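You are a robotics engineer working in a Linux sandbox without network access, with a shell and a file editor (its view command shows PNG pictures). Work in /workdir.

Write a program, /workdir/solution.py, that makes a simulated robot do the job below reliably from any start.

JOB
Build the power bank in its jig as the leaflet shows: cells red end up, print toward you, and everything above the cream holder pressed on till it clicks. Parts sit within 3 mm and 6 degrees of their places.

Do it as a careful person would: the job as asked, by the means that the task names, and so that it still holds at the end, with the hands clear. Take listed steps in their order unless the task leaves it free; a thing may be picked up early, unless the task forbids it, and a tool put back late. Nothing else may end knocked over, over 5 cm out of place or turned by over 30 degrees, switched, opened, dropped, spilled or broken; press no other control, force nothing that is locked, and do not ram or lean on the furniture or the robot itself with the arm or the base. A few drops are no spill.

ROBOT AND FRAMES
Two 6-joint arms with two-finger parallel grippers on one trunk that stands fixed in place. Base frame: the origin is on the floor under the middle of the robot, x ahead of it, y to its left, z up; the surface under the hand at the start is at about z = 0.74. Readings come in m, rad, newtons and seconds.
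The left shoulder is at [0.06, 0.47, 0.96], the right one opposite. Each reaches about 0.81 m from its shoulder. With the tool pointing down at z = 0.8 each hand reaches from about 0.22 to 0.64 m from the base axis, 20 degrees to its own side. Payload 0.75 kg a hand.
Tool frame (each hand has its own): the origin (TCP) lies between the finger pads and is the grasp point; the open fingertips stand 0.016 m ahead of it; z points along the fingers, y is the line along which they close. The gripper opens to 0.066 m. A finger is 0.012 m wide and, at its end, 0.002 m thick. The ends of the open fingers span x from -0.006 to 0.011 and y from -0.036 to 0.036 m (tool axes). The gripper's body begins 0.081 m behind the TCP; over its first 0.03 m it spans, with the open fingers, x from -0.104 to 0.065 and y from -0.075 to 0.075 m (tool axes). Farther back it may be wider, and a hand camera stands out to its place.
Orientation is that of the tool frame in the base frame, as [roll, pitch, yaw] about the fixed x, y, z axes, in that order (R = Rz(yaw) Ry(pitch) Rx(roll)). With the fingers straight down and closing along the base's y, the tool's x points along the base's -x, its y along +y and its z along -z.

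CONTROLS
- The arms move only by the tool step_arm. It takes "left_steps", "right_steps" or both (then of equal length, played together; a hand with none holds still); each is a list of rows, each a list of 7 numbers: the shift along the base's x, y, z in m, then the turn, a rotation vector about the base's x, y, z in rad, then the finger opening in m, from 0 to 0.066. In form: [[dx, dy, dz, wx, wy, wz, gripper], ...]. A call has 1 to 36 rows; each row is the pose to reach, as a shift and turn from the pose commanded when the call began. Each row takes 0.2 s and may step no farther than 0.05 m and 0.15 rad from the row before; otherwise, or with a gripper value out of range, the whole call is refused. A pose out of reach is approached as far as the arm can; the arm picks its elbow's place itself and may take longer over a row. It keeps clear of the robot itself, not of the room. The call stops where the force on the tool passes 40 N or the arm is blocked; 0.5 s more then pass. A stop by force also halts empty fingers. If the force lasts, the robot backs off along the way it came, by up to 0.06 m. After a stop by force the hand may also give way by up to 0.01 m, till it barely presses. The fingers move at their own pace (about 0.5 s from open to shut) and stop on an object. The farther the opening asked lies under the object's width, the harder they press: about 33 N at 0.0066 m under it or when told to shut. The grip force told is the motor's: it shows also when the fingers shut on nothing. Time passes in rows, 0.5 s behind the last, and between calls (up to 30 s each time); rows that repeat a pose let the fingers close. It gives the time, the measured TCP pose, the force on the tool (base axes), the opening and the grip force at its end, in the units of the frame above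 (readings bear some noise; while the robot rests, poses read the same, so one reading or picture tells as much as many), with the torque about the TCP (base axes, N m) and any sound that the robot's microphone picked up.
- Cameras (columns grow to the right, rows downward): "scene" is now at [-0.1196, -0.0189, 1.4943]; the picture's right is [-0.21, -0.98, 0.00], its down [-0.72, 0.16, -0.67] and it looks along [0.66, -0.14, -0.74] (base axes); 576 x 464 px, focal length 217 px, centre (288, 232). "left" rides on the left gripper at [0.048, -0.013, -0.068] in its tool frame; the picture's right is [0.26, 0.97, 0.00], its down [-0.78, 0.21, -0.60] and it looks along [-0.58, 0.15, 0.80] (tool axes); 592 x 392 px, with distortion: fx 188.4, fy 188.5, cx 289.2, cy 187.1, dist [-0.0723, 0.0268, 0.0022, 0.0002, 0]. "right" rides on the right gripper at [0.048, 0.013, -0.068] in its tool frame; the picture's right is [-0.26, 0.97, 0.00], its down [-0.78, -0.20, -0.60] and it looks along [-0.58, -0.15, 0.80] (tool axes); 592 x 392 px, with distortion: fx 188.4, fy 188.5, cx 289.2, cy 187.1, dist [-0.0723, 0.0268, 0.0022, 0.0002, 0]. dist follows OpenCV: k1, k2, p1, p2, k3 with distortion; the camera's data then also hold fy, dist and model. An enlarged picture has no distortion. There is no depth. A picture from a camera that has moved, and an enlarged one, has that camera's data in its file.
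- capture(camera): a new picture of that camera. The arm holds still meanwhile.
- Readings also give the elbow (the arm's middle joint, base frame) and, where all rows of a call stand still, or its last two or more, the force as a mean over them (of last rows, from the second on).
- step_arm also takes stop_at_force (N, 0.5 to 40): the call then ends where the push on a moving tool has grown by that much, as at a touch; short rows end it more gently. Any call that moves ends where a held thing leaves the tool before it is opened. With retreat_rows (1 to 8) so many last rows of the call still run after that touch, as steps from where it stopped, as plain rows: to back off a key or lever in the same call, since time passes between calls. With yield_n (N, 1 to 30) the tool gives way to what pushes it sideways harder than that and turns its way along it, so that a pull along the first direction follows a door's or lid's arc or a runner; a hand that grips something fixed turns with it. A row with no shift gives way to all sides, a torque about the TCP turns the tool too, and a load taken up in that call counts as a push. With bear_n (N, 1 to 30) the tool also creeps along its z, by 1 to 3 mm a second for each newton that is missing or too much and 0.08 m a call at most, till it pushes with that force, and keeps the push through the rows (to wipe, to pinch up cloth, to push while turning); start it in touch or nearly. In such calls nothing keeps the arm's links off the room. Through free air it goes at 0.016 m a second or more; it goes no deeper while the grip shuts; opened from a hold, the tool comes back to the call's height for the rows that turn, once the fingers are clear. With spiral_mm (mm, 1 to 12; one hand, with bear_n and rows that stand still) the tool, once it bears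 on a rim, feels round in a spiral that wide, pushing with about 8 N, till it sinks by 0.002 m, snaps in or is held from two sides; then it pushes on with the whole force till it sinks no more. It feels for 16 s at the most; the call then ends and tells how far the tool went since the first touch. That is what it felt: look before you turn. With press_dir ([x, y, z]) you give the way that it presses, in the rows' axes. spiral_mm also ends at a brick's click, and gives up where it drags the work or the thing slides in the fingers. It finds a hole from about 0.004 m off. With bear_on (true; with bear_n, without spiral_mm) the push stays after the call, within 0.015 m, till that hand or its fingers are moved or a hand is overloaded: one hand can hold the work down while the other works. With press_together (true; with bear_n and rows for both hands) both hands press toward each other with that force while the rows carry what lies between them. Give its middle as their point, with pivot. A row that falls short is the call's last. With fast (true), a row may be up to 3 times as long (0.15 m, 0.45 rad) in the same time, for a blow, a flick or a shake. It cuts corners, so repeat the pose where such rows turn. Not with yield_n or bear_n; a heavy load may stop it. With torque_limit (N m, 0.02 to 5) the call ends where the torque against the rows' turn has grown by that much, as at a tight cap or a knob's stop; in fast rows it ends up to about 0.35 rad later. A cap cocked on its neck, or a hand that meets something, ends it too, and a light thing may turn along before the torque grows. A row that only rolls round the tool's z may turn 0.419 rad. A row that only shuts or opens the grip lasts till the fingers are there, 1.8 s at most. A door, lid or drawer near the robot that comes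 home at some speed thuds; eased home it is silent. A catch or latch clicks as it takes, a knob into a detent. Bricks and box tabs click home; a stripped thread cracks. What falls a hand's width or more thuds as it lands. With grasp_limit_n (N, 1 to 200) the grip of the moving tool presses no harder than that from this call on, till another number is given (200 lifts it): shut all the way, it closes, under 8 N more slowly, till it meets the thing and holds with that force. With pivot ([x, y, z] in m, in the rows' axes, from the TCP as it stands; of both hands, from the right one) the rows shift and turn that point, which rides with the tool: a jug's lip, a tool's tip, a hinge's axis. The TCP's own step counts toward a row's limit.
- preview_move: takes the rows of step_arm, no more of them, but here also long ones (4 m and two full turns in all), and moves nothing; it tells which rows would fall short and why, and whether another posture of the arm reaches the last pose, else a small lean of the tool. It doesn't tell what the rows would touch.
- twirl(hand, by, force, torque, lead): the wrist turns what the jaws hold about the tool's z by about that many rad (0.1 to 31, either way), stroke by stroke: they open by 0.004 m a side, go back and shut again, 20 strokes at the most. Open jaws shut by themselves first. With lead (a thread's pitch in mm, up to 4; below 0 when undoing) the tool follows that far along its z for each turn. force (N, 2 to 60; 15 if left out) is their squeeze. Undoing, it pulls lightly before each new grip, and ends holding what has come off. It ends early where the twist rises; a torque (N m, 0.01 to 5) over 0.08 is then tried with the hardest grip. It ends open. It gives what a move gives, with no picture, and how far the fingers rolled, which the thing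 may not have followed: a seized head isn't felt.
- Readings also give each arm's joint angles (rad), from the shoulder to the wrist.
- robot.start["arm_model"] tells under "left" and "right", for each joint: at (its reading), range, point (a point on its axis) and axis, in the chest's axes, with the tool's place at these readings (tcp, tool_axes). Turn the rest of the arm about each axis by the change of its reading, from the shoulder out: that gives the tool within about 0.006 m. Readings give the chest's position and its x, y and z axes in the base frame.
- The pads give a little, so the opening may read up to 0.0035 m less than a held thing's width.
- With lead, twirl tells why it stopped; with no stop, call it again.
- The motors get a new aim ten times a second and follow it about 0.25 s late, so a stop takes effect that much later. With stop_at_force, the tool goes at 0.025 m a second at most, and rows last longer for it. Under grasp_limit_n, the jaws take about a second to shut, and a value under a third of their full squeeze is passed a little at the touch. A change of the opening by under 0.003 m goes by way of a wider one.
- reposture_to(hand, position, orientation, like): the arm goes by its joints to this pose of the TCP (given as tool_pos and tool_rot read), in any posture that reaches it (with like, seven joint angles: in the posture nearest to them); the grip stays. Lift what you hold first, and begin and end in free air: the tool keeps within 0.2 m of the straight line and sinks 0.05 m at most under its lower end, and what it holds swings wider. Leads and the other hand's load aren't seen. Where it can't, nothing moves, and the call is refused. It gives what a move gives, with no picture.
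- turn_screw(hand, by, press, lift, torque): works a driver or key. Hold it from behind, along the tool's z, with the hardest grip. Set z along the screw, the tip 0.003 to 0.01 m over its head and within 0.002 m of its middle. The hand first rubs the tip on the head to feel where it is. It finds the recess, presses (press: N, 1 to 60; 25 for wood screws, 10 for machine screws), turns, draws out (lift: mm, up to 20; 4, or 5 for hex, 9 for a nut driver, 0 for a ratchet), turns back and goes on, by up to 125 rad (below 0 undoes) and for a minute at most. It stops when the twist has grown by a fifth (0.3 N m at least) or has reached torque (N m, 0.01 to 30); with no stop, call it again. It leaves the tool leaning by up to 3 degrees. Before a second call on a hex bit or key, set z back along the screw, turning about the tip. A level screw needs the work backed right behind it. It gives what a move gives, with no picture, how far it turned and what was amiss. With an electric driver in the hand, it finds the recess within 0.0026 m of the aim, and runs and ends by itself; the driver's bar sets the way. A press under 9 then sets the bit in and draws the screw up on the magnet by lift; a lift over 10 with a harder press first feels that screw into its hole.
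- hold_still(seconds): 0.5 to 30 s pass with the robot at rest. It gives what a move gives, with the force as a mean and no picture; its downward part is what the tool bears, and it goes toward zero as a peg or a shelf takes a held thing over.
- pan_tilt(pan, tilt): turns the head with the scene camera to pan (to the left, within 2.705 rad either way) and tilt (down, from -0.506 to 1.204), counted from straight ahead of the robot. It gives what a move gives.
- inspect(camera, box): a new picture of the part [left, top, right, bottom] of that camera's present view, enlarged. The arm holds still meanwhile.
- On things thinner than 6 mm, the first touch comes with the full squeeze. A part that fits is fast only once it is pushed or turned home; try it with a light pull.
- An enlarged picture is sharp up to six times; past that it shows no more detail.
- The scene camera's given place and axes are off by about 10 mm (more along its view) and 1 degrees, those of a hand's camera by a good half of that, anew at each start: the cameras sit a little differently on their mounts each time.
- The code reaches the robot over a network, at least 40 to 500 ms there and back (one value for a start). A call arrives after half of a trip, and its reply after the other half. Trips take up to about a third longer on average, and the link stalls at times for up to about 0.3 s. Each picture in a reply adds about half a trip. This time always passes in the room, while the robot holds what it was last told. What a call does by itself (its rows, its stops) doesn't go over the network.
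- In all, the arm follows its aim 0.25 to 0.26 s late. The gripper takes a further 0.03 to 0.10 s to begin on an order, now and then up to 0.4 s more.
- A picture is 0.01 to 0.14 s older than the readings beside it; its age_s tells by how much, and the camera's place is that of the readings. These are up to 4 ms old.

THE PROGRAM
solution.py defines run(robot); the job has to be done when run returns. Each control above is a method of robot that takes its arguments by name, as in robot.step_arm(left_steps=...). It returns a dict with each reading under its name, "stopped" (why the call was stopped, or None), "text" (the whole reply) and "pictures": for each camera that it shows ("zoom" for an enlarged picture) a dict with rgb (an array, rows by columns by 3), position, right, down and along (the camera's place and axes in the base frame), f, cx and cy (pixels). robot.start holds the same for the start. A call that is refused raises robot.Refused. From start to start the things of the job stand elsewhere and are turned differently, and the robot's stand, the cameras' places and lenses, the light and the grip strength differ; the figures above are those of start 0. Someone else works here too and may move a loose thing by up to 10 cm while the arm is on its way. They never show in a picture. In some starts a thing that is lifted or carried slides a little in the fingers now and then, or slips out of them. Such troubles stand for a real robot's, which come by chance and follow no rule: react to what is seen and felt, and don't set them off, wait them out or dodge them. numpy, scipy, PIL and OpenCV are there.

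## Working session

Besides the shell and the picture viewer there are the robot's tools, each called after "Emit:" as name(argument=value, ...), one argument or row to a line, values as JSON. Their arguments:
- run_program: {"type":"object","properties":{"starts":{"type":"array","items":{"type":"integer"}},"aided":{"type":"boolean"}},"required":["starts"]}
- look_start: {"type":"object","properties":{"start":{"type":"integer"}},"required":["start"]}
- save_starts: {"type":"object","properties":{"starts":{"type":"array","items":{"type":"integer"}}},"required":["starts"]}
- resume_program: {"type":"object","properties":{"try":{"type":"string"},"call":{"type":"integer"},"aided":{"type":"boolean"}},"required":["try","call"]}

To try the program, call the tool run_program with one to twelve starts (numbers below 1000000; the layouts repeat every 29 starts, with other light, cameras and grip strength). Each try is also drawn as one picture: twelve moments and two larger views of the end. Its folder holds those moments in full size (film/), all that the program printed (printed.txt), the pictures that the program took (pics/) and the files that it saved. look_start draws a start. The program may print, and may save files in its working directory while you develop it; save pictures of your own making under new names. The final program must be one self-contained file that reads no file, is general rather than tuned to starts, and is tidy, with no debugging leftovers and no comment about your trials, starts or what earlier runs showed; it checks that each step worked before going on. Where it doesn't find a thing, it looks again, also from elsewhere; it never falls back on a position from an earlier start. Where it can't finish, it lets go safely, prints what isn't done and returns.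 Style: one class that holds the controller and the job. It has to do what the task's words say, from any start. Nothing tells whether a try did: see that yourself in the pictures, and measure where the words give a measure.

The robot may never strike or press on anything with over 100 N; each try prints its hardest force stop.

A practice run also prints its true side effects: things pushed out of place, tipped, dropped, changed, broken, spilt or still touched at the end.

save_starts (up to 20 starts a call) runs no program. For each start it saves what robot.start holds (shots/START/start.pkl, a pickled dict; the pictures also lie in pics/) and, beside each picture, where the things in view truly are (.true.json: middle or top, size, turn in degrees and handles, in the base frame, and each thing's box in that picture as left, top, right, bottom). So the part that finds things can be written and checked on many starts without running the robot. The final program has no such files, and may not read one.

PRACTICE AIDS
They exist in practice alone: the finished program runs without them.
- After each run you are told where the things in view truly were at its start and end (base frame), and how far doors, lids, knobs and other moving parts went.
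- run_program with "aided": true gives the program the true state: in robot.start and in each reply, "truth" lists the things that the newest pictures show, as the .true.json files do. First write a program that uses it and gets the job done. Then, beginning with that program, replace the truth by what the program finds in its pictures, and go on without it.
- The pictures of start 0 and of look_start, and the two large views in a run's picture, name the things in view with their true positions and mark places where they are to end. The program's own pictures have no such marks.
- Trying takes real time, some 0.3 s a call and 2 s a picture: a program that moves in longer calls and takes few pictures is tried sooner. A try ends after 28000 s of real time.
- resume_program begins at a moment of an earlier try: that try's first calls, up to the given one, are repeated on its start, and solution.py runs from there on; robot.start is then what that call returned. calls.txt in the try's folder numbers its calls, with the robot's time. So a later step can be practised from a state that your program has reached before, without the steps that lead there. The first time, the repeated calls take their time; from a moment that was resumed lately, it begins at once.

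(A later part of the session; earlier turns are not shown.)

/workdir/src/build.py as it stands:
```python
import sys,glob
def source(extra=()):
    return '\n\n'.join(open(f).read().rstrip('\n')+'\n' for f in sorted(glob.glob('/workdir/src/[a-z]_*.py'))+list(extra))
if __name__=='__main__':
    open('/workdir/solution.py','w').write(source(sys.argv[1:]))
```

```bash
cd /workdir; cat src/a_pose.py src/b_shapes.py src/c_vision.py
```

```text
"""Builds the power bank in its jig."""
from types import SimpleNamespace as Record

import cv2
import numpy as np
from scipy.optimize import least_squares
from scipy.spatial import ConvexHull
from scipy.spatial.transform import Rotation

MM = 1e-3
DEG = np.pi / 180
EYE = np.eye(4)
X, Y, Z = np.eye(3)


# ---------------------------------------------------------------- poses
# Poses are 4 x 4 matrices; most helpers also take stacks of them.

def unit(v):
    v = np.asarray(v, float)
    return v / np.maximum(np.linalg.norm(v, axis=-1, keepdims=True), 1e-12)


def turn(rotvec):
    rotvec = np.asarray(rotvec, float)
    return Rotation.from_rotvec(rotvec.reshape(-1, 3)).as_matrix().reshape(rotvec.shape + (3,))


def pose(rot=np.eye(3), at=(0, 0, 0)):
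    rot, at = np.asarray(rot), np.asarray(at, float)
    m = np.zeros(np.broadcast_shapes(rot.shape[:-2], at.shape[:-1]) + (4, 4))
    m[..., :3, :3], m[..., :3, 3], m[..., 3, 3] = rot, at, 1
    return m


def inverse(m):
    back = np.swapaxes(m[..., :3, :3], -1, -2)
    return pose(back, -(back @ m[..., :3, 3:])[..., 0])


def carry(m, points):
    """Points given in the frame of pose m, in the frame that m is given in."""
    at = m[..., None, :3, 3] if np.ndim(points) > 1 else m[..., :3, 3]
    return np.asarray(points) @ np.swapaxes(m[..., :3, :3], -1, -2) + at


def shifted(m, by):
    return pose(m[..., :3, :3], m[..., :3, 3] + by)


def nudged(m, step):
    """Pose m after a shift step[:3] and a turn step[3:] about its own origin."""
    return pose(turn(step[..., 3:]) @ m[..., :3, :3], m[..., :3, 3] + step[..., :3])


def offset(a, b):
    """The step with which nudged() takes pose a to pose b."""
    rot = b[..., :3, :3] @ np.swapaxes(a[..., :3, :3], -1, -2)
    rotvec = Rotation.from_matrix(rot.reshape(-1, 3, 3)).as_rotvec().reshape(rot.shape[:-1])
    return np.concatenate([b[..., :3, 3] - a[..., :3, 3], rotvec], axis=-1)


def spread(shift, angle):
    """The covariance of a pose from the standard deviations of its place and its turn."""
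    return np.diag(np.square(np.r_[np.broadcast_to(shift, 3), np.broadcast_to(angle, 3)]))


def about(cover, m, centre):
    """A covariance of shifts and turns about a centre, as one about the origin of pose m."""
    lever = np.eye(6)
    lever[:3, 3:] = np.cross(np.eye(3), m[:3, 3] - centre).T
    return lever @ cover @ lever.T


def turned(cover, rot):
    """A covariance given in the axes rot, in the axes that rot is given in."""
    both = np.kron(np.eye(2), rot)
    return both @ cover @ both.T
# ---------------------------------------------------------------- shapes
# A shape is put together from pieces, given in millimetres. Its edge samples hold a point, a
# tangent, the normals of the two faces that meet there and the radius by which the edge is rounded.
# Its solids are convex hulls.

FACES = 12


def count(length, step):
    return max(2, int(round(length / step)))


def samples(points, tangent, n1, n2, radius=0.0, side=0.0):
    rows = np.zeros((len(points), 14))
    rows[:, 0:3], rows[:, 3:6], rows[:, 6:9], rows[:, 9:12] = np.asarray(points) * MM, tangent, n1, n2
    rows[:, 12], rows[:, 13] = radius * MM, side
    return rows


def line(a, b, n1, n2, radius=0.0, side=0.0):
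    a, b = np.array(a, float), np.array(b, float)
    length = np.linalg.norm(b - a)
    n = count(length, max(1.5, 0.35 * length ** 0.6))
    along = (np.arange(n)[:, None] + 0.5) / n
    return samples(a + along * (b - a), unit(b - a), n1, n2, radius, side)


def ring(x, y, z, radius, axial, radial, rounding=0.0):
    n = count(2 * np.pi * radius, 1.2 + 0.15 * radius)
    angle = 2 * np.pi * (np.arange(n) + 0.5) / n
    out = np.c_[np.cos(angle), np.sin(angle), np.zeros(n)]
    return samples([x, y, z] + radius * out, np.cross(Z, out), axial * Z, radial * out if radial else axial * Z, rounding)


def solid(corners, colour, rounding=0.0):
    corners = np.array(corners, float) * MM
    planes = np.unique(ConvexHull(corners).equations.round(7), axis=0)
    planes = np.vstack([planes] + [planes[:1]] * (FACES - len(planes)))
    return Record(corners=corners, planes=planes, colour=colour, inset=(0.1 + 0.35 * rounding) * MM)


def box(x, y, z, colour, rounding=0.0):
    """A box from its spans along x, y and z; a single number is a width about 0."""
    spans = np.array([(-s / 2, s / 2) if np.isscalar(s) else s for s in (x, y, z)], float)
    edges = []
    for axis in range(3):
        i, j = (axis + 1) % 3, (axis + 2) % 3
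        for si in (-1, 1):
            for sj in (-1, 1):
                ends = np.zeros((2, 3))
                ends[:, axis] = spans[axis] + [rounding, -rounding]
                ends[:, i] = spans[i, max(si, 0)] - si * rounding
                ends[:, j] = spans[j, max(sj, 0)] - sj * rounding
                edges.append(line(*ends, si * np.eye(3)[i], sj * np.eye(3)[j], rounding))
    corners = [(a, b, c) for a in spans[0] for b in spans[1] for c in spans[2]]
    return edges + [solid(corners, colour, rounding)]


def rod(x, y, z, diameter, colour, rounding=0.0, ends=(-1, 1)):
    """An upright cylinder; ends tells which of its rims make an edge."""
    r = diameter / 2
    low, high = z[0] + rounding, z[1] - rounding
    parts = [line((x, y, low), (x, y, high), 0, 0, r, side) for side in (-1, 1)]
    parts += [ring(x, y, high if end > 0 else low, r - rounding, end, 1, rounding) for end in ends]
    angle = np.arange(10) * np.pi / 5
    return parts + [solid([(x + r * np.cos(a), y + r * np.sin(a), h) for a in angle for h in z], colour, rounding)]


def bore(x, y, z, diameter, facing=1):
    return [ring(x, y, z, diameter / 2, facing, -1)]


def disc(z, diameter):
    """The rim of a round patch of colour on a top face."""
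    return [ring(0, 0, z, diameter / 2, 1, 0)]


def window(x, y, z, width, depth, facing=1):
    """The rim of a square opening or patch in a level face."""
    w, d = width / 2, depth / 2
    return ([line((x - w, y + s * d, z), (x + w, y + s * d, z), facing * Z, -s * Y) for s in (-1, 1)]
            + [line((x + s * w, y - d, z), (x + s * w, y + d, z), facing * Z, -s * X) for s in (-1, 1)])


def shape(*pieces):
    items = [item for piece in pieces for item in piece]
    solids = [item for item in items if isinstance(item, Record)]
    edges = [item for item in items if not isinstance(item, Record)]
    planes = np.array([s.planes for s in solids])
    inner = planes.copy()
    inner[..., 3] += np.array([[s.inset] for s in solids])
    return Record(edges=np.vstack([np.zeros((0, 14))] + edges), solids=solids, planes=planes, inner=inner,
                  corners=np.array([np.resize(s.corners, (2 * FACES, 3)) for s in solids]))


def placed(*bodies):
    """The solids of some (shape, pose) pairs, with the boxes that bound them."""
    planes, corners = [np.zeros((0, FACES, 4))], [np.zeros((0, 2 * FACES, 3))]
    for body, m in bodies:
        normals = body.planes[..., :3] @ m[:3, :3].T
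        planes.append(np.dstack([normals, body.planes[..., 3] - normals @ m[:3, 3]]))
        corners.append(carry(m, body.corners))
    corners = np.vstack(corners)
    return Record(planes=np.vstack(planes), low=corners.min(1), high=corners.max(1))


def distances(points, solids, cap=25 * MM):
    """How far each point is at least from the solids (negative inside), up to cap."""
    flat = points.reshape(-1, 3).astype(np.float32)
    out = np.full(len(flat), cap, np.float32)
    order = np.flatnonzero(flat[:, 2] < solids.high[:, 2].max(initial=-1) + cap)
    order = order[np.argsort(flat[order, 0])]
    x, y, z = columns = np.ascontiguousarray(flat[order].T)
    for planes, low, high in zip(solids.planes.astype(np.float32), solids.low - cap, solids.high + cap):
        span = slice(*np.searchsorted(x, np.float32([low[0], high[0]])))
        near = span.start + np.flatnonzero((y[span] > low[1]) & (y[span] < high[1]) & (z[span] > low[2]) & (z[span] < high[2]))
        if len(near):
            depth = (planes[:, :3] @ columns[:, near] + planes[:, 3:]).max(0)
            out[order[near]] = np.minimum(out[order[near]], depth)
    return out.reshape(points.shape[:-1])


def hidden(points, eye, planes):
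    """Which points have one of these convex solids between them and the eye."""
    if not len(planes) or not len(points):
        return np.zeros(len(points), bool)
    flat = planes.reshape(-1, 4).astype(np.float32)
    near = (flat[:, :3] @ points.T.astype(np.float32) + flat[:, 3:]).reshape(len(planes), FACES, -1)
    far = (flat[:, :3] @ eye.astype(np.float32) + flat[:, 3]).reshape(len(planes), FACES, 1)
    with np.errstate(divide="ignore", invalid="ignore"):
        cut = near / (near - far)
    enter = np.where(near > 0, np.where(far > 0, 2, cut), 0).max(1)
    leave = np.where((near <= 0) & (far > 0), cut, 1).min(1)
    return (enter < leave).any(0)
# ---------------------------------------------------------------- pictures

def picture(data):
    """A reply's picture without distortion, with its camera's pose as told and its edge strengths."""
    rgb = np.ascontiguousarray(data["rgb"], np.uint8)
    f, cx, cy = data["f"], data["cx"], data["cy"]
    if "dist" in data:
        lens = np.array([[f, 0, cx], [0, data.get("fy", f), cy], [0, 0, 1]])
        rgb = cv2.undistort(rgb, lens, np.array(data["dist"]), None, np.array([[f, 0, cx], [0, f, cy], [0, 0, 1]]))
    axes = Rotation.from_matrix(np.column_stack([data["right"], data["down"], data["along"]])).as_matrix()
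    smooth = cv2.GaussianBlur(rgb.astype(np.float32), (0, 0), 0.8)
    gx, gy = cv2.Scharr(smooth, -1, 1, 0) / 32, cv2.Scharr(smooth, -1, 0, 1) / 32
    level = cv2.GaussianBlur(smooth.mean(2), (0, 0), 5)
    tensor = np.dstack([(gx * gx).mean(2), (gx * gy).mean(2), (gy * gy).mean(2), level])
    grain = float(np.sqrt(np.median(tensor[::3, ::3, 0] + tensor[::3, ::3, 2])))
    return Record(rgb=rgb, smooth=smooth, tensor=tensor, grain=grain, f=f, centre=np.array([cx, cy]),
                  size=np.array(rgb.shape[1::-1]), pose=pose(axes, data["position"]), blockers=np.zeros((0, FACES, 4)), maps={})


def project(pic, points):
    local = (np.asarray(points) - pic.pose[:3, 3]) @ pic.pose[:3, :3]
    depth = np.maximum(local[..., 2], 1e-3)
    return pic.centre + pic.f * local[..., :2] / depth[..., None], depth


def in_view(pic, pixels, border=2):
    return ((pixels > border) & (pixels < pic.size - 1 - border)).all(-1)


def ray_to_level(pic, pixel, z):
    way = pic.pose[:3, :3] @ np.r_[(np.asarray(pixel) - pic.centre) / pic.f, 1]
    return pic.pose[:3, 3] + way * (z - pic.pose[2, 3]) / min(way[2], -1e-3)


def lookup(image, pixels):
    pixels = pixels.astype(np.float32)
    grid = pixels.reshape(len(pixels), -1, 2)
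    values = cv2.remap(image, grid[..., 0], grid[..., 1], cv2.INTER_LINEAR, borderMode=cv2.BORDER_REPLICATE)
    return values.reshape(pixels.shape[:-1] + image.shape[2:])


def edge_points(body, eye):
    """Where a shape's edge samples appear from an eye in its own frame, and which of them face it."""
    e = body.edges
    core, tangent, n1, n2, radius, side = e[:, :3], e[:, 3:6], e[:, 6:9], e[:, 9:12], e[:, 12:13], e[:, 13]
    sight = unit(eye - core)
    a, b = (n1 * sight).sum(1), (n2 * sight).sum(1)
    across = np.cross(tangent, sight)
    sine = np.linalg.norm(across, axis=1)
    across = unit(across)
    across *= np.where(side != 0, side, np.sign((across * (n1 + n2)).sum(1)))[:, None]
    rim = (side != 0) | (a * b < 0)
    out = np.where(rim[:, None], across, unit(n1 + n2))
    shown = ((side != 0) | (np.maximum(a, b) > 0.08)) & (sine > 0.2)
    return core + radius * out, out, shown, rim


def outline(body, m, pic):
    """The edge samples of a shape at pose m that the picture shows."""
    eye = carry(inverse(m), pic.pose[:3, 3])
    local, out, shown, rim = edge_points(body, eye)
    points = carry(m, local)
    pixels, depth = project(pic, points)
    index = np.flatnonzero(shown & in_view(pic, pixels) & (depth > 0.015))
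    index = index[~hidden(local[index] + 0.1 * MM * out[index], eye, body.inner)]
    index = index[~hidden(points[index], pic.pose[:3, 3], pic.blockers)]
    along = unit(project(pic, carry(m, local[index] + MM * body.edges[index, 3:6]))[0] - pixels[index])
    return Record(index=index, local=local[index], points=points[index], pixels=pixels[index], depth=depth[index],
                  normals=np.c_[-along[:, 1], along[:, 0]], rim=rim[index])


def edge_strength(pic, tensor, nx, ny):
    """The gradient along a direction, and how surely (0 to 1) that is an edge."""
    xx, xy, yy, level = np.moveaxis(tensor, -1, 0)
    along = np.maximum(nx * nx * xx + 2 * nx * ny * xy + ny * ny * yy, 0)
    clean = np.sqrt(np.maximum(along - 2.5 * np.maximum(xx + yy - along, 0), 0))
    excess = np.maximum(clean - 1.2 * pic.grain, 0)
    return np.sqrt(along), excess / (excess + 0.8 + 0.02 * level)


def edge_candidates(pic, seen, reach):
    """For each sample, the offsets along its normal at which the picture has an edge, and their weights."""
    steps = np.arange(-reach - 1, reach + 2)
    normal = seen.normals[:, None]
    spots = seen.pixels[:, None] + steps[:, None] * normal
    aside = 1.3 * normal[..., ::-1] * [1, -1]
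    tensor = sum(lookup(pic.tensor, spots + s * aside) for s in (-1, 0, 1)) / 3
    slope, sure = edge_strength(pic, tensor, normal[..., 0], normal[..., 1])
    before, middle, after = slope[:, :-2], slope[:, 1:-1], slope[:, 2:]
    peak = (middle >= before) & (middle > after) & in_view(pic, spots[:, 1:-1])
    fine = np.clip(0.5 * (after - before) / np.maximum(2 * middle - before - after, 1e-6), -0.5, 0.5)
    return steps[1:-1] + fine, np.where(peak, sure[:, 1:-1], 0)


def nearest_edges(offsets, weights, expected, width):
    score = weights ** 2 / (1 + ((offsets - expected[:, None]) / width) ** 2)
    rows, best = np.arange(len(score)), score.argmax(1)
    return offsets[rows, best], weights[rows, best]


def fit(body, start, pictures, cover, slack=3 * MM, anchor=None):
    """Refines a shape's pose until its edges lie on those of the pictures.

    cover is the covariance of the anchor pose (the start, if none is given); slack is how far off
    the start may be."""
    prior = np.linalg.inv(cover)
    anchor = start if anchor is None else anchor
    m, information = start, prior
    for reach in (slack, slack / 2, min(slack / 4, 0.6 * MM)):
        views = []
        for pic in pictures:
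            seen = outline(body, m, pic)
            if len(seen.index) >= 6:
                pixels = max(reach * pic.f / np.median(seen.depth), 1.6)
                views.append((pic, seen, pixels, edge_candidates(pic, seen, int(min(1.5 * pixels + 2, 45)))))
        if not views:
            return Record(pose=anchor, match=0.0, cover=cover, seen=0)
        for narrow in (1.0, 0.7, 0.5, 0.4):
            information, gradient = prior.copy(), prior @ offset(m, anchor)
            agree = []
            for pic, seen, pixels, candidates in views:
                points = carry(m, seen.local)
                now, depth = project(pic, points)
                moved = ((now - seen.pixels) * seen.normals).sum(1)
                width = max(narrow * pixels, 0.8)
                found, sure = nearest_edges(*candidates, moved, width)
                miss = found - moved
                slant = ((now - pic.centre) / pic.f * seen.normals).sum(1)
                pull = np.c_[seen.normals, -slant] @ pic.pose[:3, :3].T * (pic.f / depth)[:, None]
                rows = np.c_[pull, np.cross(points - m[:3, 3], pull)]
                noise = 0.5 ** 2 + (0.12 * MM * pic.f / depth) ** 2
                weight = sure * np.where(seen.rim, 1, 0.5) / (1 + (miss / width) ** 2) ** 2
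                weight /= noise * max(1, len(miss) / 60)
                information += rows.T @ (rows * weight[:, None])
                gradient += rows.T @ (weight * miss)
                agree.append(np.minimum(2 * sure, 1) * np.exp(-0.125 * miss ** 2 / noise))
            m = nudged(m, np.linalg.solve(information, gradient))
    agree = np.concatenate(agree)
    return Record(pose=m, match=float(agree.mean()), cover=np.linalg.inv(information), seen=len(agree))


def edge_maps(pic, shrink):
    """Edge sureness in eight directions, at 1 / shrink of the picture's size."""
    if not pic.maps:
        angles = np.arange(8, dtype=np.float32) * np.float32(np.pi / 8)
        pic.maps[1] = [edge_strength(pic, pic.tensor, np.cos(a), np.sin(a))[1] for a in angles]
    if shrink not in pic.maps:
        kernel = np.ones((shrink | 1, shrink | 1), np.uint8)
        maps = np.array([cv2.blur(cv2.dilate(m, kernel), kernel.shape)[::shrink, ::shrink] for m in pic.maps[1]])
        pic.maps[shrink] = np.pad(maps, ((0, 0), (1, 1), (1, 1)), constant_values=0.2)
    return pic.maps[shrink]


def search(body, start, pic, cover, tries=1500):
    """Poses, best first, whose edges match the picture; cover is the covariance of the start's error."""
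    seen = outline(body, start, pic)
    if len(seen.index) < 6:
        return [start]
    every = slice(None, None, max(1, len(seen.index) // 110))
    points, normals = seen.points[every], seen.normals[every]
    way = np.round(np.arctan2(normals[:, 1], normals[:, 0]) * 8 / np.pi).astype(int) % 8
    values, vectors = np.linalg.eigh(cover)
    root = vectors * np.sqrt(np.maximum(values, 0))
    random = np.random.default_rng(0)
    arms = ((points - start[:3, 3]) @ pic.pose[:3, :3]).astype(np.float32)
    origin = (start[:3, 3] - pic.pose[:3, 3]) @ pic.pose[:3, :3]

    def pixels_after(draws):
        steps = (draws @ root.T).reshape(-1, 2, 3) @ pic.pose[:3, :3]
        local = turn(steps[:, 1]).astype(np.float32) @ arms.T + (origin + steps[:, 0]).astype(np.float32)[..., None]
        return local[:, :2] / np.maximum(local[:, 2:], 1e-3) * np.float32(pic.f) + pic.centre.astype(np.float32)[:, None]

    blur = np.sqrt(np.median(np.square(pixels_after(np.eye(6)) - seen.pixels[every].T).sum((0, 1))))
    best, scale = np.zeros((1, 6)), 1.2
    for _ in range(4):
        shrink = int(min((2, 3, 5, 8), key=lambda s: abs(s - blur * scale / 4)))
        draws = np.vstack([best, best[random.integers(len(best), size=tries)] + scale * random.normal(size=(tries, 6))])
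        maps = edge_maps(pic, shrink)
        col, row = np.moveaxis((pixels_after(draws) / shrink + 1.5).astype(np.int32), 1, 0)
        score = maps[way, np.clip(row, 0, maps.shape[1] - 1), np.clip(col, 0, maps.shape[2] - 1)].mean(1)
        best = draws[np.argsort(0.003 * np.square(draws).sum(1) - score)[:25]]
        if blur * scale < 4:
            break
        scale, tries = 0.4 * scale, max(tries // 2, 400)
    spots, kept = pixels_after(best), []
    for i in range(len(best)):
        if all(np.abs(spots[i] - spots[k]).mean() > 2.5 for k in kept):
            kept.append(i)
    return [nudged(start, root @ best[i]) for i in kept[:3]]


def locate(body, start, pic, cover, tries=1500):
    """Searches about the start for the shape in the picture and fits it there."""
    distance = np.linalg.norm(carry(start, body.corners.mean((0, 1))) - pic.pose[:3, 3])
    fits = [fit(body, m, [pic], cover, 5 * min(distance, 0.3) / pic.f, start) for m in search(body, start, pic, cover, tries)]
    return max(fits, key=lambda f: f.match)
```

```bash
cd /workdir; cat src/d_arm.py src/e_parts.py
```

```text
# ---------------------------------------------------------------- arms and hands
# Joint angles are kept as the right arm counts them; the left arm's readings are mirrored.

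AXES = (Z, Y, Y, Z, Y, Z)
LINKS = np.array([(0, 0, 0), (0.05955, 0, 0.3), (0, 0, 0.3), (0, 0, 0), (0, 0, 0), (0, 0, 0.1997)])
LOWEST = np.array([-3.054, -1.815, 0.197, -3.054, -1.833, -3.054])
HIGHEST = np.array([3.054, 1.222, 3.107, 3.054, 2.199, 3.054])
READ = [0, 1, 3, 4, 5, 6]
STIFFNESS = np.array([43, 265, 227, 10, 37, 10.4])
# How far a joint's aim must lead it, in rad: for the weight that it bears (per N m), and for friction.
SAG = np.array([0, 3.15, 2.3, 17, 12, 30]) * 1e-3
DRAG = np.array([3.5, 4, 8, 3.5, 2, 4]) * 1e-3
LOADED_DRAG = np.array([0, 1.1, 0, 0, 0, 0]) * 1e-3
WIDEST = 0.066
PAD = np.array([2.2, 0, 16]) * MM
# Sections of a finger (y counts outward from the gap) and of the hand behind it: z, x and y spans.
FINGER = (((16, (-2.8, 7.1), (0, 2)), (-40, (-22.6, 17.8), (5.7, 26.6))),
          ((-40, (-24, 24), (5.7, 29)), (-81, (-32, 33), (5.7, 40))))
PALM = (((-81, (-22, 33), (-75, 75)), (-110, (-22, 33), (-75, 75))),
        ((-85, (-104, -22), (-25, 25)), (-135, (-104, -22), (-25, 25))),
        ((-62, (40, 65), (-26, 26)), (-90, (33, 65), (-26, 26))),
        ((-110, (-38, 38), (-40, 40)), (-230, (-35, 35), (-35, 35))))


def chain(joints):
    """The tool's pose, and each joint's axis and a point on it, in the shoulder's frame."""
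    rot, at = np.broadcast_to(np.eye(3), joints.shape[:-1] + (3, 3)), np.zeros(joints.shape[:-1] + (3,))
    axes, points = [], []
    for angle, axis, link in zip(np.moveaxis(joints, -1, 0), AXES, LINKS):
        axes.append(rot @ axis)
        points.append(at)
        rot = rot @ turn(np.multiply.outer(angle, axis))
        at = at + rot @ link
    return pose(rot, at), np.stack(axes, -2), np.stack(points, -2)


def jacobian(joints, point=(0, 0, 0)):
    """How a point of the tool shifts and turns with each joint."""
    tool, axes, points = chain(joints)
    return np.vstack([np.cross(axes, carry(tool, point) - points).T, axes.T])


def weight_torques(joints):
    tool, axes, points = chain(joints)
    loads = ((2, 0.8, 0.7 * points[2]), (3, 0.75, 0.45 * points[2] + 0.55 * points[3]), (6, 0.7, carry(tool, [-0.012, 0, -0.11])))
    return sum(9.81 * mass * (np.cross(centre - points, -Z) * axes).sum(1) * (np.arange(6) < bearers) for bearers, mass, centre in loads)


def joint_solutions(tool):
    """Both wrist postures that give a tool pose in the shoulder's frame; NaN where it is too far."""
    wrist = tool[..., :3, 3] - LINKS[5, 2] * tool[..., :3, 2]
    upper, fore, kink = np.linalg.norm(LINKS[1]), LINKS[2, 2], np.arctan2(LINKS[1, 0], LINKS[1, 2])
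    cosine = (np.square(wrist).sum(-1) - upper ** 2 - fore ** 2) / (2 * upper * fore)
    bend = np.arccos(np.clip(cosine, -1, 1))
    swing = np.arctan2(wrist[..., 1], wrist[..., 0])
    lean = np.arctan2(np.hypot(wrist[..., 0], wrist[..., 1]), wrist[..., 2]) - np.arctan2(fore * np.sin(bend), upper + fore * np.cos(bend))
    rest = turn(np.multiply.outer(-lean - bend, Y)) @ turn(np.multiply.outer(-swing, Z)) @ tool[..., :3, :3]
    both = [np.stack([swing, lean - kink, bend + kink, np.arctan2(s * rest[..., 1, 2], s * rest[..., 0, 2]),
                      s * np.arccos(np.clip(rest[..., 2, 2], -1, 1)), np.arctan2(s * rest[..., 2, 1], -s * rest[..., 2, 0])], -1) for s in (1, -1)]
    return np.where((cosine < 1)[..., None, None], np.stack(both, -2), np.nan)


def leeway(joints):
    """How far, in rad, a posture is from the joints' limits and from a straight elbow or wrist."""
    room = np.minimum(np.minimum(joints - LOWEST, HIGHEST - joints).min(-1), np.abs(joints[..., 4]) - 0.1)
    return np.nan_to_num(room, nan=-1)


def joints_for(tool, counted, shift, angle):
    """The joint angles that agree best with a read tool pose and with the coarser joint readings."""
    weight = np.linalg.inv(spread(shift, angle))
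    rows = jacobian(counted)
    return counted + np.linalg.solve(rows.T @ weight @ rows + np.eye(6) / 0.0007 ** 2, rows.T @ weight @ offset(chain(counted)[0], tool))


def section_solid(sections, side=1, gap=0.0):
    return solid([(x, side * (y + gap), z) for z, xs, ys in sections for x in xs for y in ys], None, 0.5)


def fingers_shape(width):
    """The fingers at an opening, with the edges that the hand's own camera sees."""
    gap, pieces = width / MM / 2, []
    for side in (-1, 1):
        pieces += [section_solid(sections, side, gap) for sections in FINGER]
        back, front, outer = (np.array(ends) * [1, side, 1] + side * gap * Y for ends in (
            [(-2.8, -0.1, 16), (-19.1, 4.45, -30)], [(7.15, 0, 16), (15.75, 4.95, -30)], [(7, 1.95, 16), (16.15, 22.2, -30)]))
        inside, top = unit([0, -side, -0.1]), unit([1, 0, 0.3])
        pieces += [line(*back, inside, unit([-1, 0, 0.25])), line(*front, inside, top),
                   line(*outer, top, unit([0, side, 0.35])), line(back[0], front[0], inside, Z)]
    return shape(pieces)


def skin(sections, first, last):
    """Points on a solid's front and sides, from first to last mm apart, each with the margin it needs."""
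    near, far = (np.array([z, *xs, *ys], float) for z, xs, ys in sections)
    rows, along = [], 0.0
    while along < 1.001:
        z, x0, x1, y0, y1 = near + along * (far - near)
        step = first + along * (last - first)
        xs, ys = np.linspace(x0, x1, count(x1 - x0 + step, step)), np.linspace(y0, y1, count(y1 - y0 + step, step))
        rows += [(x, y, z, 0.3 * (step - 2.5)) for x in xs for y in ys if along == 0 or x in (x0, x1) or y in (y0, y1)]
        along += step / (near[0] - far[0])
    return np.array(rows) * MM


PALM_SHAPE = shape([section_solid(sections) for sections in PALM])
FINGER_SKIN = np.vstack([skin(FINGER[0], 2.5, 10), skin(FINGER[1], 16, 20)])
PALM_SKIN = np.vstack([skin(sections, step, step) for sections, step in zip(PALM, (20, 20, 14, 30))])
SKIN = np.vstack([FINGER_SKIN, FINGER_SKIN * [1, -1, 1, 1], PALM_SKIN])
SWAY = np.repeat([0.5, -0.5, 0], [len(FINGER_SKIN), len(FINGER_SKIN), len(PALM_SKIN)])


def hand_gaps(tools, widths, solids):
    """How far hands at these poses and openings stay from the solids."""
    local = SKIN[:, :3] + np.multiply.outer(np.multiply.outer(widths, SWAY), Y)
    return (distances(carry(tools, local), solids) - SKIN[:, 3]).min(-1)
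# ---------------------------------------------------------------- the station and the parts
# The station's frame has its origin on the mat under the middle of the jig, x to the robot's right,
# y away from it and z up. A part's frame lies the same way when it is seated, with z = 0 at its foot.

def around(middle, width):
    return middle - width / 2, middle + width / 2


def both_sides(near, far):
    return (near, far), (-far, -near)


TABLE = -8 * MM
CELL_SPOTS = [(x, y) for y in (22, -22) for x in (-39, -13, 13, 39)]
PORTS = (-37, -17, 3)

BASE = shape(
    box(116, 68, (3.6, 22), "black", 0.1), *[bore(x, y, 22, 19.05) for x, y in CELL_SPOTS],
    *[rod(x, 0, (22, 56), 7.6, "black", 0, (1,)) + rod(x, 0, (56, 68), 4.5, "black", 0, ()) for x in (-52.5, 52.5)])
STATION = shape(
    box(800, (-215, 105), (-8, -0.1), "blue", 1),
    *[box(x, 84, (0, 3.3), "silver", 0.1) for x in both_sides(63.6, 72)],
    *[box(x, y, (0, 3.3), "silver", 0.1) for x in both_sides(30, 63.6) for y in both_sides(38.9, 46)],
    *[box(around(-282, 196), around(y, 32), (0, 16), "grey", 0.3) for y in (-110, -175)],
    *[box(around(-190, 84), around(y, 20), (0, 14), "grey", 0.3) + bore(-216, y, 14, 5.7) + bore(-164, y, 14, 5.7) for y in (20, -40)],
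    box(around(-70, 80), around(-160, 26), (0, 10), "grey", 0.3), window(-70, -160, 10, 25.2, 5.7),
    box(around(45, 32), around(-160, 26), (0, 10), "grey", 0.3), window(45, -160, 10, 14, 5.2),
    *[box(around(x, 26), around(-170, 20), (0, 12), "grey", 0.3) + window(x, -170, 12, 13.3, 5.6) for x in (115, 160, 205)],
    *[box(around(x, 7), around(-15, 70), (0, 7), "black", 0.3) for x in (-361, -309)],
    box(116, 68, (3.6, 22), "black", 0.1), *[bore(x, y, 22, 19.05) for x, y in CELL_SPOTS])
ROOM = shape(box(1800, (-700, 400), (-200, -8), None)[-1:], box(440, (120, 220), (-8, 330), None)[-1:])

SHAPES = dict(
    cell=shape(rod(0, 0, (0, 65), 18, "teal", 1.8), disc(65, 13.8), disc(65, 6.3)),
    holder=shape(box(114, 66, (0, 7), "cream"), box(39.8, 13.9, (7, 16.8), "cream"), window(0, 0, 16.8, 25, 5.2),
                 *[bore(x, y, 7, 19.9) for x, y in CELL_SPOTS], *[bore(x, 0, 7, 5.7) for x in (-52.5, 52.5)],
                 *[bore(x, y, 7, 4.5) for x in (-26, 26) for y in (-22, 22)]),
    rail=shape(box(100, 12, (12.5, 21), "red", 0.8), *[rod(x, 0, (0.4, 12.5), 3.8, "silver", 1, (-1,)) for x in (-26, 26)],
               *[window(x, 0, 12.2, 9, 9, -1) + bore(x, 0, 21, 4) for x in (-39, -13, 13, 39)]),
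    board=shape(box(96, 27, (7.1, 8.6), "green"), box(24, 4.5, (0, 7.1), "black"),
                *[box(around(x, 14.4), 7, (8.6, 23), "silver") + window(x, 0, 23, 12.7, 4.9) for x in PORTS],
                box(around(24, 18), 7.7, (8.6, 15.7), "black"), box(around(41.8, 6.5), 6.5, (8.6, 13.1), "silver"),
                rod(41.8, 0, (13.1, 24.7), 3.2, "black", 1, (1,))),
    display=shape(box(20, 18, (6, 15.5), "white", 0.6), box(13, 4, (0, 6), "green"), window(0, 0, 15.5, 17, 15)),
    shell=shape(*[box(124, y, (0, 88), "slate") for y in both_sides(35.4, 38)], *[box(x, 76, (0, 88), "slate") for x in both_sides(59.4, 62)]),
    lid=shape(box(124, 76, (5, 8), "black", 0.2), box(118.5, 70, (0, 5), "black"), box(55, around(19.2, 11), (5, 21.5), "black", 3),
              *[window(x, 0, 8, 15.7, 8.5) for x in PORTS], window(23.9, 0, 8, 18.8, 16.5), bore(41.6, 0, 8, 11.8)),
    button=shape(rod(0, 0, (0, 14), 10, "orange", 0.9)),
    plug=shape(box(16, 9, (11, 20), "white", 0.6), box(12.4, 4.7, (0.3, 11), "white", 0.2)))
```

```bash
cd /workdir; cat src/f_job.py; cat dev/rec.py; cat build.py
```

```text
# ---------------------------------------------------------------- the controller

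MOUNT = pose(Rotation.from_matrix([[-0.2557, -0.776, -0.5766], [0.9668, -0.2052, -0.1526], [0, -0.5964, 0.8027]]).as_matrix(), (0.0475, 0.0127, -0.068))
PARKED = np.array([-0.15, -0.45, 1.75, 0, 1.6, 0])


class Snag(Exception):
    """A step did not work out."""


class PowerBankBuilder:
    def __init__(self, robot):
        self.robot = robot
        self.random = np.random.default_rng(0)
        self.arms = [self.new_arm("right", 1), self.new_arm("left", -1)]
        self.lenses = robot.start["pictures"]
        self.room = pose(turn(Z * np.pi / 2), (-0.065, -0.6225, -0.748))
        self.head = EYE
        self.things = []
        self.clicks = 0
        self.note(robot.start)

    # ------------------------------------------------------------ talking to the robot

    @staticmethod
    def new_arm(name, side):
        mirror = np.diag([1, side, 1, 1]) @ MOUNT @ np.diag([side, 1, 1, 1])
        return Record(name=name, signs=np.array([side, 1, 1, side, 1, side]), shoulder=np.array([0.06, -0.47 * side, 0.96]),
                      mount=mirror, eye=mirror, base=EYE, bias=np.zeros(6), sightings=[], trim=np.zeros((2, 6)), ways=np.zeros(6),
                      width=WIDEST, held=None)

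    def note(self, reply):
        """Takes in a reply's readings."""
        for arm in self.arms:
            if arm.name + "_tool_pos" in reply:
                rot = Rotation.from_euler("xyz", reply[arm.name + "_tool_rot"]).as_matrix()
                arm.counted = np.array(reply[arm.name + "_joint angles"])[READ] * arm.signs
                arm.joints = joints_for(pose(rot, reply[arm.name + "_tool_pos"] - arm.shoulder), arm.counted, 0.08 * MM, 0.002)
                arm.opening = reply[arm.name + "_gripper_width"]
        return reply

    def call(self, control, **arguments):
        return self.note(getattr(self.robot, control)(**arguments))

    def other(self, arm):
        return self.arms[arm is self.arms[0]]

    def tool(self, arm, joints=None):
        """The tool's true pose in the station's frame."""
        return arm.base @ chain((arm.joints if joints is None else joints) + arm.bias)[0]

    def postures(self, arm, tools):
        return joint_solutions(inverse(arm.base) @ tools) - arm.bias

    def posture_near(self, arm, tools, joints):
        """Of the two postures for each tool pose, the one nearer to these joints."""
        both = self.postures(arm, tools)
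        first = np.abs(both[..., 0, :] - joints).sum(-1) < np.abs(both[..., 1, :] - joints).sum(-1)
        return np.where(first[..., None], both[..., 0, :], both[..., 1, :])

    # ------------------------------------------------------------ moving

    def lead(self, arm, joints, ways):
        """How far the joints' aims must lead them so that they move these ways (-1 to 1)."""
        torques = weight_torques(joints)
        trim = np.where(ways > 0, arm.trim[1], arm.trim[0])
        return ways * (DRAG + LOADED_DRAG * np.abs(torques)) - SAG * torques + np.abs(ways) * trim

    def play(self, arm, aims, width=None, **options):
        """Plays joint aims as rows of step_arm."""
        arm.width = arm.width if width is None else float(np.clip(width, 0, WIDEST))
        start = chain(arm.aim)[0]
        rows = np.c_[offset(start, chain(np.array(aims))[0]), np.full(len(aims), arm.width)]
        reply = self.call("step_arm", **{arm.name + "_steps": rows.tolist()}, **options)
        arm.aim = aims[-1]
        return reply

    def grip(self, arm, width, **options):
        return self.play(arm, [arm.aim], width, **options)

    def swing(self, arm, joints):
        """Goes to a posture through free air."""
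        arm.ways = np.sign(joints - arm.joints)
        arm.trim *= 0.5
        aim = np.clip(joints + self.lead(arm, joints, 0.7 * arm.ways), LOWEST + 0.005, HIGHEST - 0.005)
        tool = chain(aim)[0]
        self.call("reposture_to", hand=arm.name, position=(tool[:3, 3] + arm.shoulder).tolist(),
                  orientation=Rotation.from_matrix(tool[:3, :3]).as_euler("xyz").tolist(), like=np.insert(aim * arm.signs, 2, 0).tolist())
        arm.aim = aim

    def follow(self, arm, path, width=None, learn=True):
        """Leads the joints along a path, taking up each joint's slack where it turns back."""
        last, lag, aims = arm.joints, arm.aim - arm.joints, []
        ways, driven = arm.ways.copy(), np.zeros(6, bool)
        for joints in path:
            moving = np.abs(joints - last) > 0.0004
            ways = np.where(moving, np.sign(joints - last), ways)
            driven |= moving
            lag = np.where(driven, self.lead(arm, joints, ways * np.where(ways == arm.ways, 1, 0.8)), lag)
            if not aims:
                aims.append(arm.joints + lag)
            aims.append(joints + lag)
            last = np.where(moving, joints, last)
        reply = self.play(arm, aims, width)
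        arm.ways = ways
        if learn:
            missing = np.clip(arm.aim - arm.joints - self.lead(arm, arm.joints, ways), -0.005, 0.005)
            arm.trim[(ways > 0).astype(int), np.arange(6)] += np.where(driven, missing, 0)
        return reply

    def straight(self, arm, start, goal, pace):
        """The joint path from a posture straight to a tool pose, in steps of pace metres at most."""
        begin = self.tool(arm, start)
        step = offset(begin, goal)
        rows = int(np.clip(np.ceil(max(np.linalg.norm(step[:3]), 0.2 * np.linalg.norm(step[3:])) / pace), 1, 34))
        return self.posture_near(arm, nudged(begin, np.outer(np.arange(1, rows + 1) / rows, step)), start)

    def glide(self, arm, goal, pace=8 * MM, width=None, learn=True):
        path = self.straight(arm, arm.joints, goal, pace)
        if leeway(path).min() < 0:
            raise Snag("the way leads out of reach")
        return self.follow(arm, path, width, learn)

    def settle(self, arm, goal, tolerance, point=PAD, tries=5):
        """Corrects the arm until a point of the tool is where the goal has it."""
        for _ in range(tries):
            tool = self.tool(arm)
            miss = np.r_[carry(goal, point) - carry(tool, point), offset(tool, goal)[3:]]
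            if np.linalg.norm(miss[:3]) < tolerance and np.linalg.norm(miss[3:]) < 25 * tolerance:
                return True
            rows = np.kron(np.eye(2), arm.base[:3, :3]) @ jacobian(arm.joints + arm.bias, point)
            weight = np.linalg.inv(spread(0.1 * MM, 0.004))
            step = np.linalg.solve(rows.T @ weight @ rows + np.eye(6) / 0.01 ** 2, rows.T @ weight @ miss)
            self.follow(arm, [arm.joints + step])
        return False

    # ------------------------------------------------------------ looking

    def hand_solids(self, arm):
        return [(body, self.tool(arm)) for body in (fingers_shape(arm.opening), PALM_SHAPE)]

    def look(self, arm, points=None):
        """A picture from a hand's camera (the scene camera, without an arm), enlarged to frame the points."""
        name = arm.name if arm else "scene"
        lens = self.lenses[name]
        size = np.array(lens["rgb"].shape[1::-1])
        low, high = np.zeros(2), size
        if points is not None:
            local = carry(inverse(self.tool(arm) @ arm.eye if arm else self.head), points.reshape(-1, 3))
            flat = np.clip(local[:, :2] / np.maximum(local[:, 2:], 0.01), -1.6, 1.6)
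            k1, k2 = lens.get("dist", (0, 0))[:2]
            square = np.square(flat).sum(1, keepdims=True)
            pixels = np.clip(lens["f"] * flat * (1 + k1 * square + k2 * square ** 2) + [lens["cx"], lens["cy"]], 0, size)
            span = size * np.clip((np.ptp(pixels, axis=0) / size).max(), 1 / 6, 1)
            low = np.clip((pixels.min(0) + pixels.max(0) - span) / 2, 0, size - span)
            high = low + span
        pic = picture(self.call("inspect", camera=name, box=np.r_[low, high].round().astype(int).tolist())["pictures"]["zoom"])
        if arm:
            arm.joints = joints_for(shifted(pic.pose @ inverse(arm.mount), -arm.shoulder), arm.counted, 0.08 * MM, 0.001)
        pic.pose = self.tool(arm) @ arm.eye if arm else self.head
        pic.blockers = placed(*[body for each in self.arms for body in self.hand_solids(each)[:1 if each is arm else None]]).planes
        return pic

    def vantages(self, arm, target, distance, steepest=50 * DEG, n=1500):
        """Postures from which the hand's camera sees a point above the fingertips."""
        zenith, azimuth, roll = self.random.uniform([0, -np.pi, -np.pi], [steepest, np.pi, np.pi], (n, 3)).T
        rot = turn(np.outer(azimuth, Z)) @ turn(np.outer(np.pi + zenith, Y)) @ turn(np.outer(roll, Z))
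        cameras = pose(rot @ turn(-0.38 * X), target - distance * rot[:, :, 2])
        joints = self.postures(arm, cameras @ inverse(arm.eye)).reshape(-1, 6)
        return joints[leeway(joints) > 0.15]

    # ------------------------------------------------------------ calibration

    def find_station(self):
        """Finds the station with the scene camera, and so where the robot stands."""
        told = picture(self.lenses["scene"]).pose
        for cover in (spread([0.05, 0.03, 0.01], [0.02, 0.02, 0.03]), spread(0.005, 0.01)):
            self.head = self.room @ told
            self.stand()
            pic = self.look(None, STATION.corners[0] * 1.1)
            found = locate(STATION, EYE, pic, cover, 20000)
            self.head = inverse(found.pose) @ self.head
            step = offset(found.pose, EYE)
            self.room = pose(turn(step[5] * Z), step[:3] * [1, 1, 0]) @ self.room
        self.stand()
        return found

    def stand(self):
        for arm in self.arms:
            arm.base = self.room @ pose(at=arm.shoulder)

    def find_fingers(self, arm):
        """Finds how the hand's camera sits, from the fingers in its pictures."""
        found = Record(pose=EYE, cover=about(spread(6 * MM, 0.008), EYE, arm.mount[:3, 3]))
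        for width in (0.03, WIDEST):
            self.grip(arm, width)
            pic = self.look(arm, carry(self.tool(arm), np.array([(0, y, z) for y in (-0.04, 0.04) for z in (-0.025, 0.03)])))
            pic.pose, pic.blockers = arm.mount, pic.blockers[:0]
            found = locate(fingers_shape(arm.opening), found.pose, pic, found.cover + spread(0.2 * MM, 0.001), 4000)
        arm.eye = inverse(found.pose) @ arm.mount
        arm.fingers = inverse(arm.eye), np.linalg.inv(np.linalg.cholesky(found.cover + spread(0.2 * MM, 0.002)))
        return found

    def sight_station(self, arm):
        """Takes the station in the hand camera's view as one more measurement of the arm."""
        pic = self.look(arm)
        doubt = 0.15 if len(arm.sightings) > 3 else 1
        found = locate(STATION, EYE, pic, about(spread(0.015 * doubt, 0.04 * doubt), EYE, pic.pose[:3, 3]), 5000)
        if found.match > 0.45 and found.seen > 80:
            cover = found.cover + about(spread(0.3 * MM, 0.0015), EYE, pic.pose[:3, 3])
            arm.sightings.append((arm.joints, inverse(pic.pose) @ found.pose, np.linalg.inv(np.linalg.cholesky(cover))))
            self.adjust(arm)
        return found

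    def adjust(self, arm):
        """Fits the joints' zeros, the camera's mount and the shoulder's place to all sightings."""
        joints, stations, weights = map(np.array, zip(*arm.sightings))
        eye, base = inverse(arm.fingers[0]), self.room @ pose(at=arm.shoulder)
        usual = np.array([0.01] * 3 + [0.04] * 3 + [0.015, 0.015, 0.004, 0.004, 0.004, 0.02])

        def misfit(p):
            arm.bias, arm.base, arm.eye = p[:6], nudged(base, p[6:12]), nudged(EYE, p[12:]) @ eye
            misses = weights @ offset(EYE, self.tool(arm, joints) @ arm.eye @ stations)[..., None]
            return np.r_[misses.ravel(), p[:12] / usual, arm.fingers[1] @ p[12:]]

        return misfit(least_squares(misfit, np.zeros(18), loss="soft_l1", f_scale=2, x_scale=0.01, diff_step=None, max_nfev=30).x)

    def calibrate(self, arm):
        side = arm.signs[0]
        for x, y in ((150, -150), (0, 0), (50, -100), (-50, -150), (0, 0), (150, -100), (-70, -100), (0, -50)):
            target = np.array([x if side > 0 else -x - 180, y, 0]) * MM
            joints = self.vantages(arm, target, 0.3)
            tools = self.tool(arm, joints)
            joints = joints[(carry(tools, SKIN[::4, :3])[..., 2].min(1) > 0.14) & (hand_gaps(tools, WIDEST, placed((ROOM, EYE))) > 0.015)]
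            novelty = np.min([np.linalg.norm(np.sin((joints - before[0]) / 2), axis=1) for before in arm.sightings or [(PARKED,)]], axis=0)
            self.swing(arm, joints[np.argmax(novelty - 0.08 * np.abs(joints - arm.joints).sum(1))])
            found = self.sight_station(arm)
            print(arm.name, arm.joints.round(2), round(found.match, 2), found.seen, (offset(EYE, found.pose) * 1e3).round(1))
        self.swing(arm, PARKED)

    def prepare(self):
        self.stand()
        for arm in self.arms:
            self.swing(arm, PARKED)
        print(self.find_station().match, self.room[:3, 3])
        for arm in self.arms:
            found = self.find_fingers(arm)
            print(found.match, (offset(EYE, found.pose) * 1e3).round(1))
            self.calibrate(arm)
            print((arm.bias * 1e3).round(1), (offset(self.room @ pose(at=arm.shoulder), arm.base) * 1e3).round(1), self.adjust(arm).std())
# ---- development recorder (never part of the final file)
import pickle, time, traceback, os, copy
np.set_printoptions(linewidth=220, suppress=True, precision=3)
class Recorder:
    def __init__(s, robot):
        s.r = robot; s.start = robot.start; s.Refused = robot.Refused; s.log = []; s.n = 0; s.npic = 0; s.job = None; s.t0 = time.time(); s.views = []
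    def __getattr__(s, name):
        def f(**kw):
            try: r = getattr(s.r, name)(**kw)
            except s.Refused as e:
                s.n += 1; s.log.append(dict(call=name, kw=kw, n=s.n, refused=str(e))); print('REFUSED', name, str(e)[:200]); raise
            s.n += 1
            e = {k: v for k, v in r.items() if k != 'pictures'}; e.update(call=name, kw=kw, n=s.n); s.log.append(e); s.last = r
            if r.get('stopped'): print('  STOPPED', s.n, r['stopped'])
            return r
        return f
def save_view(job, pic, arm):
    n = job.robot.n
    cv2.imwrite('v%04d.png' % n, pic.rgb[..., ::-1])
    job.robot.views.append(dict(n=n, f=pic.f, centre=pic.centre, pose=pic.pose.copy(), blockers=pic.blockers, arm=arm.name if arm else None,
        tools={a.name: job.tool(a) for a in job.arms}, openings={a.name: a.opening for a in job.arms}))
    pic.n = n
def checkpoint(job, name=None):
    state = {k: v for k, v in job.__dict__.items() if k != 'robot'}
    pickle.dump(state, open('state_%04d.pkl' % job.robot.n, 'wb')); print('checkpoint', job.robot.n, name or '', 'real %.0f s' % (time.time() - job.robot.t0))
def restore(job, path):
    job.__dict__.update(pickle.load(open(path, 'rb'))); job.robot.n = int(path[-8:-4]); job.note(job.robot.start)
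class Dev(PowerBankBuilder):
    def look(self, arm, points=None):
        pic = super().look(arm, points); save_view(self, pic, arm); return pic
def develop(robot, f, cls=None):
    R = Recorder(robot); job = (cls or Dev)(R)
    try: f(job)
    except Exception: print(traceback.format_exc())
    finally: pickle.dump((R.log, R.views), open('log.pkl', 'wb')); print('calls', R.n, 'pics', len(R.views), 'real %.0f s' % (time.time() - R.t0), 'cpu %.0f' % time.process_time())
def tl(az, tilt, roll=0):
    """tool rotation: z tilted from straight down toward azimuth az (station frame); roll 0 = camera on the inner side"""
    return turn(Z * az * DEG) @ turn(Y * (180 - tilt) * DEG) @ turn(Z * roll * DEG)
def at_pad(rot, p): return pose(rot, np.array(p) * MM - rot @ PAD)
def goto(job, arm, T):
    S = job.postures(arm, T); S = S[leeway(S) > 0.02]
    if not len(S): raise Snag('no ik %s' % T[:3, 3])
    job.swing(arm, S[np.abs(S - arm.joints).sum(1).argmin()])
def miss(job, arm, T): return ((carry(job.tool(arm), PAD) - carry(T, PAD)) * 1e3).round(2), (offset(T, job.tool(arm))[3:] * 1e3).round(0)cat: build.py: No such file or directory
```

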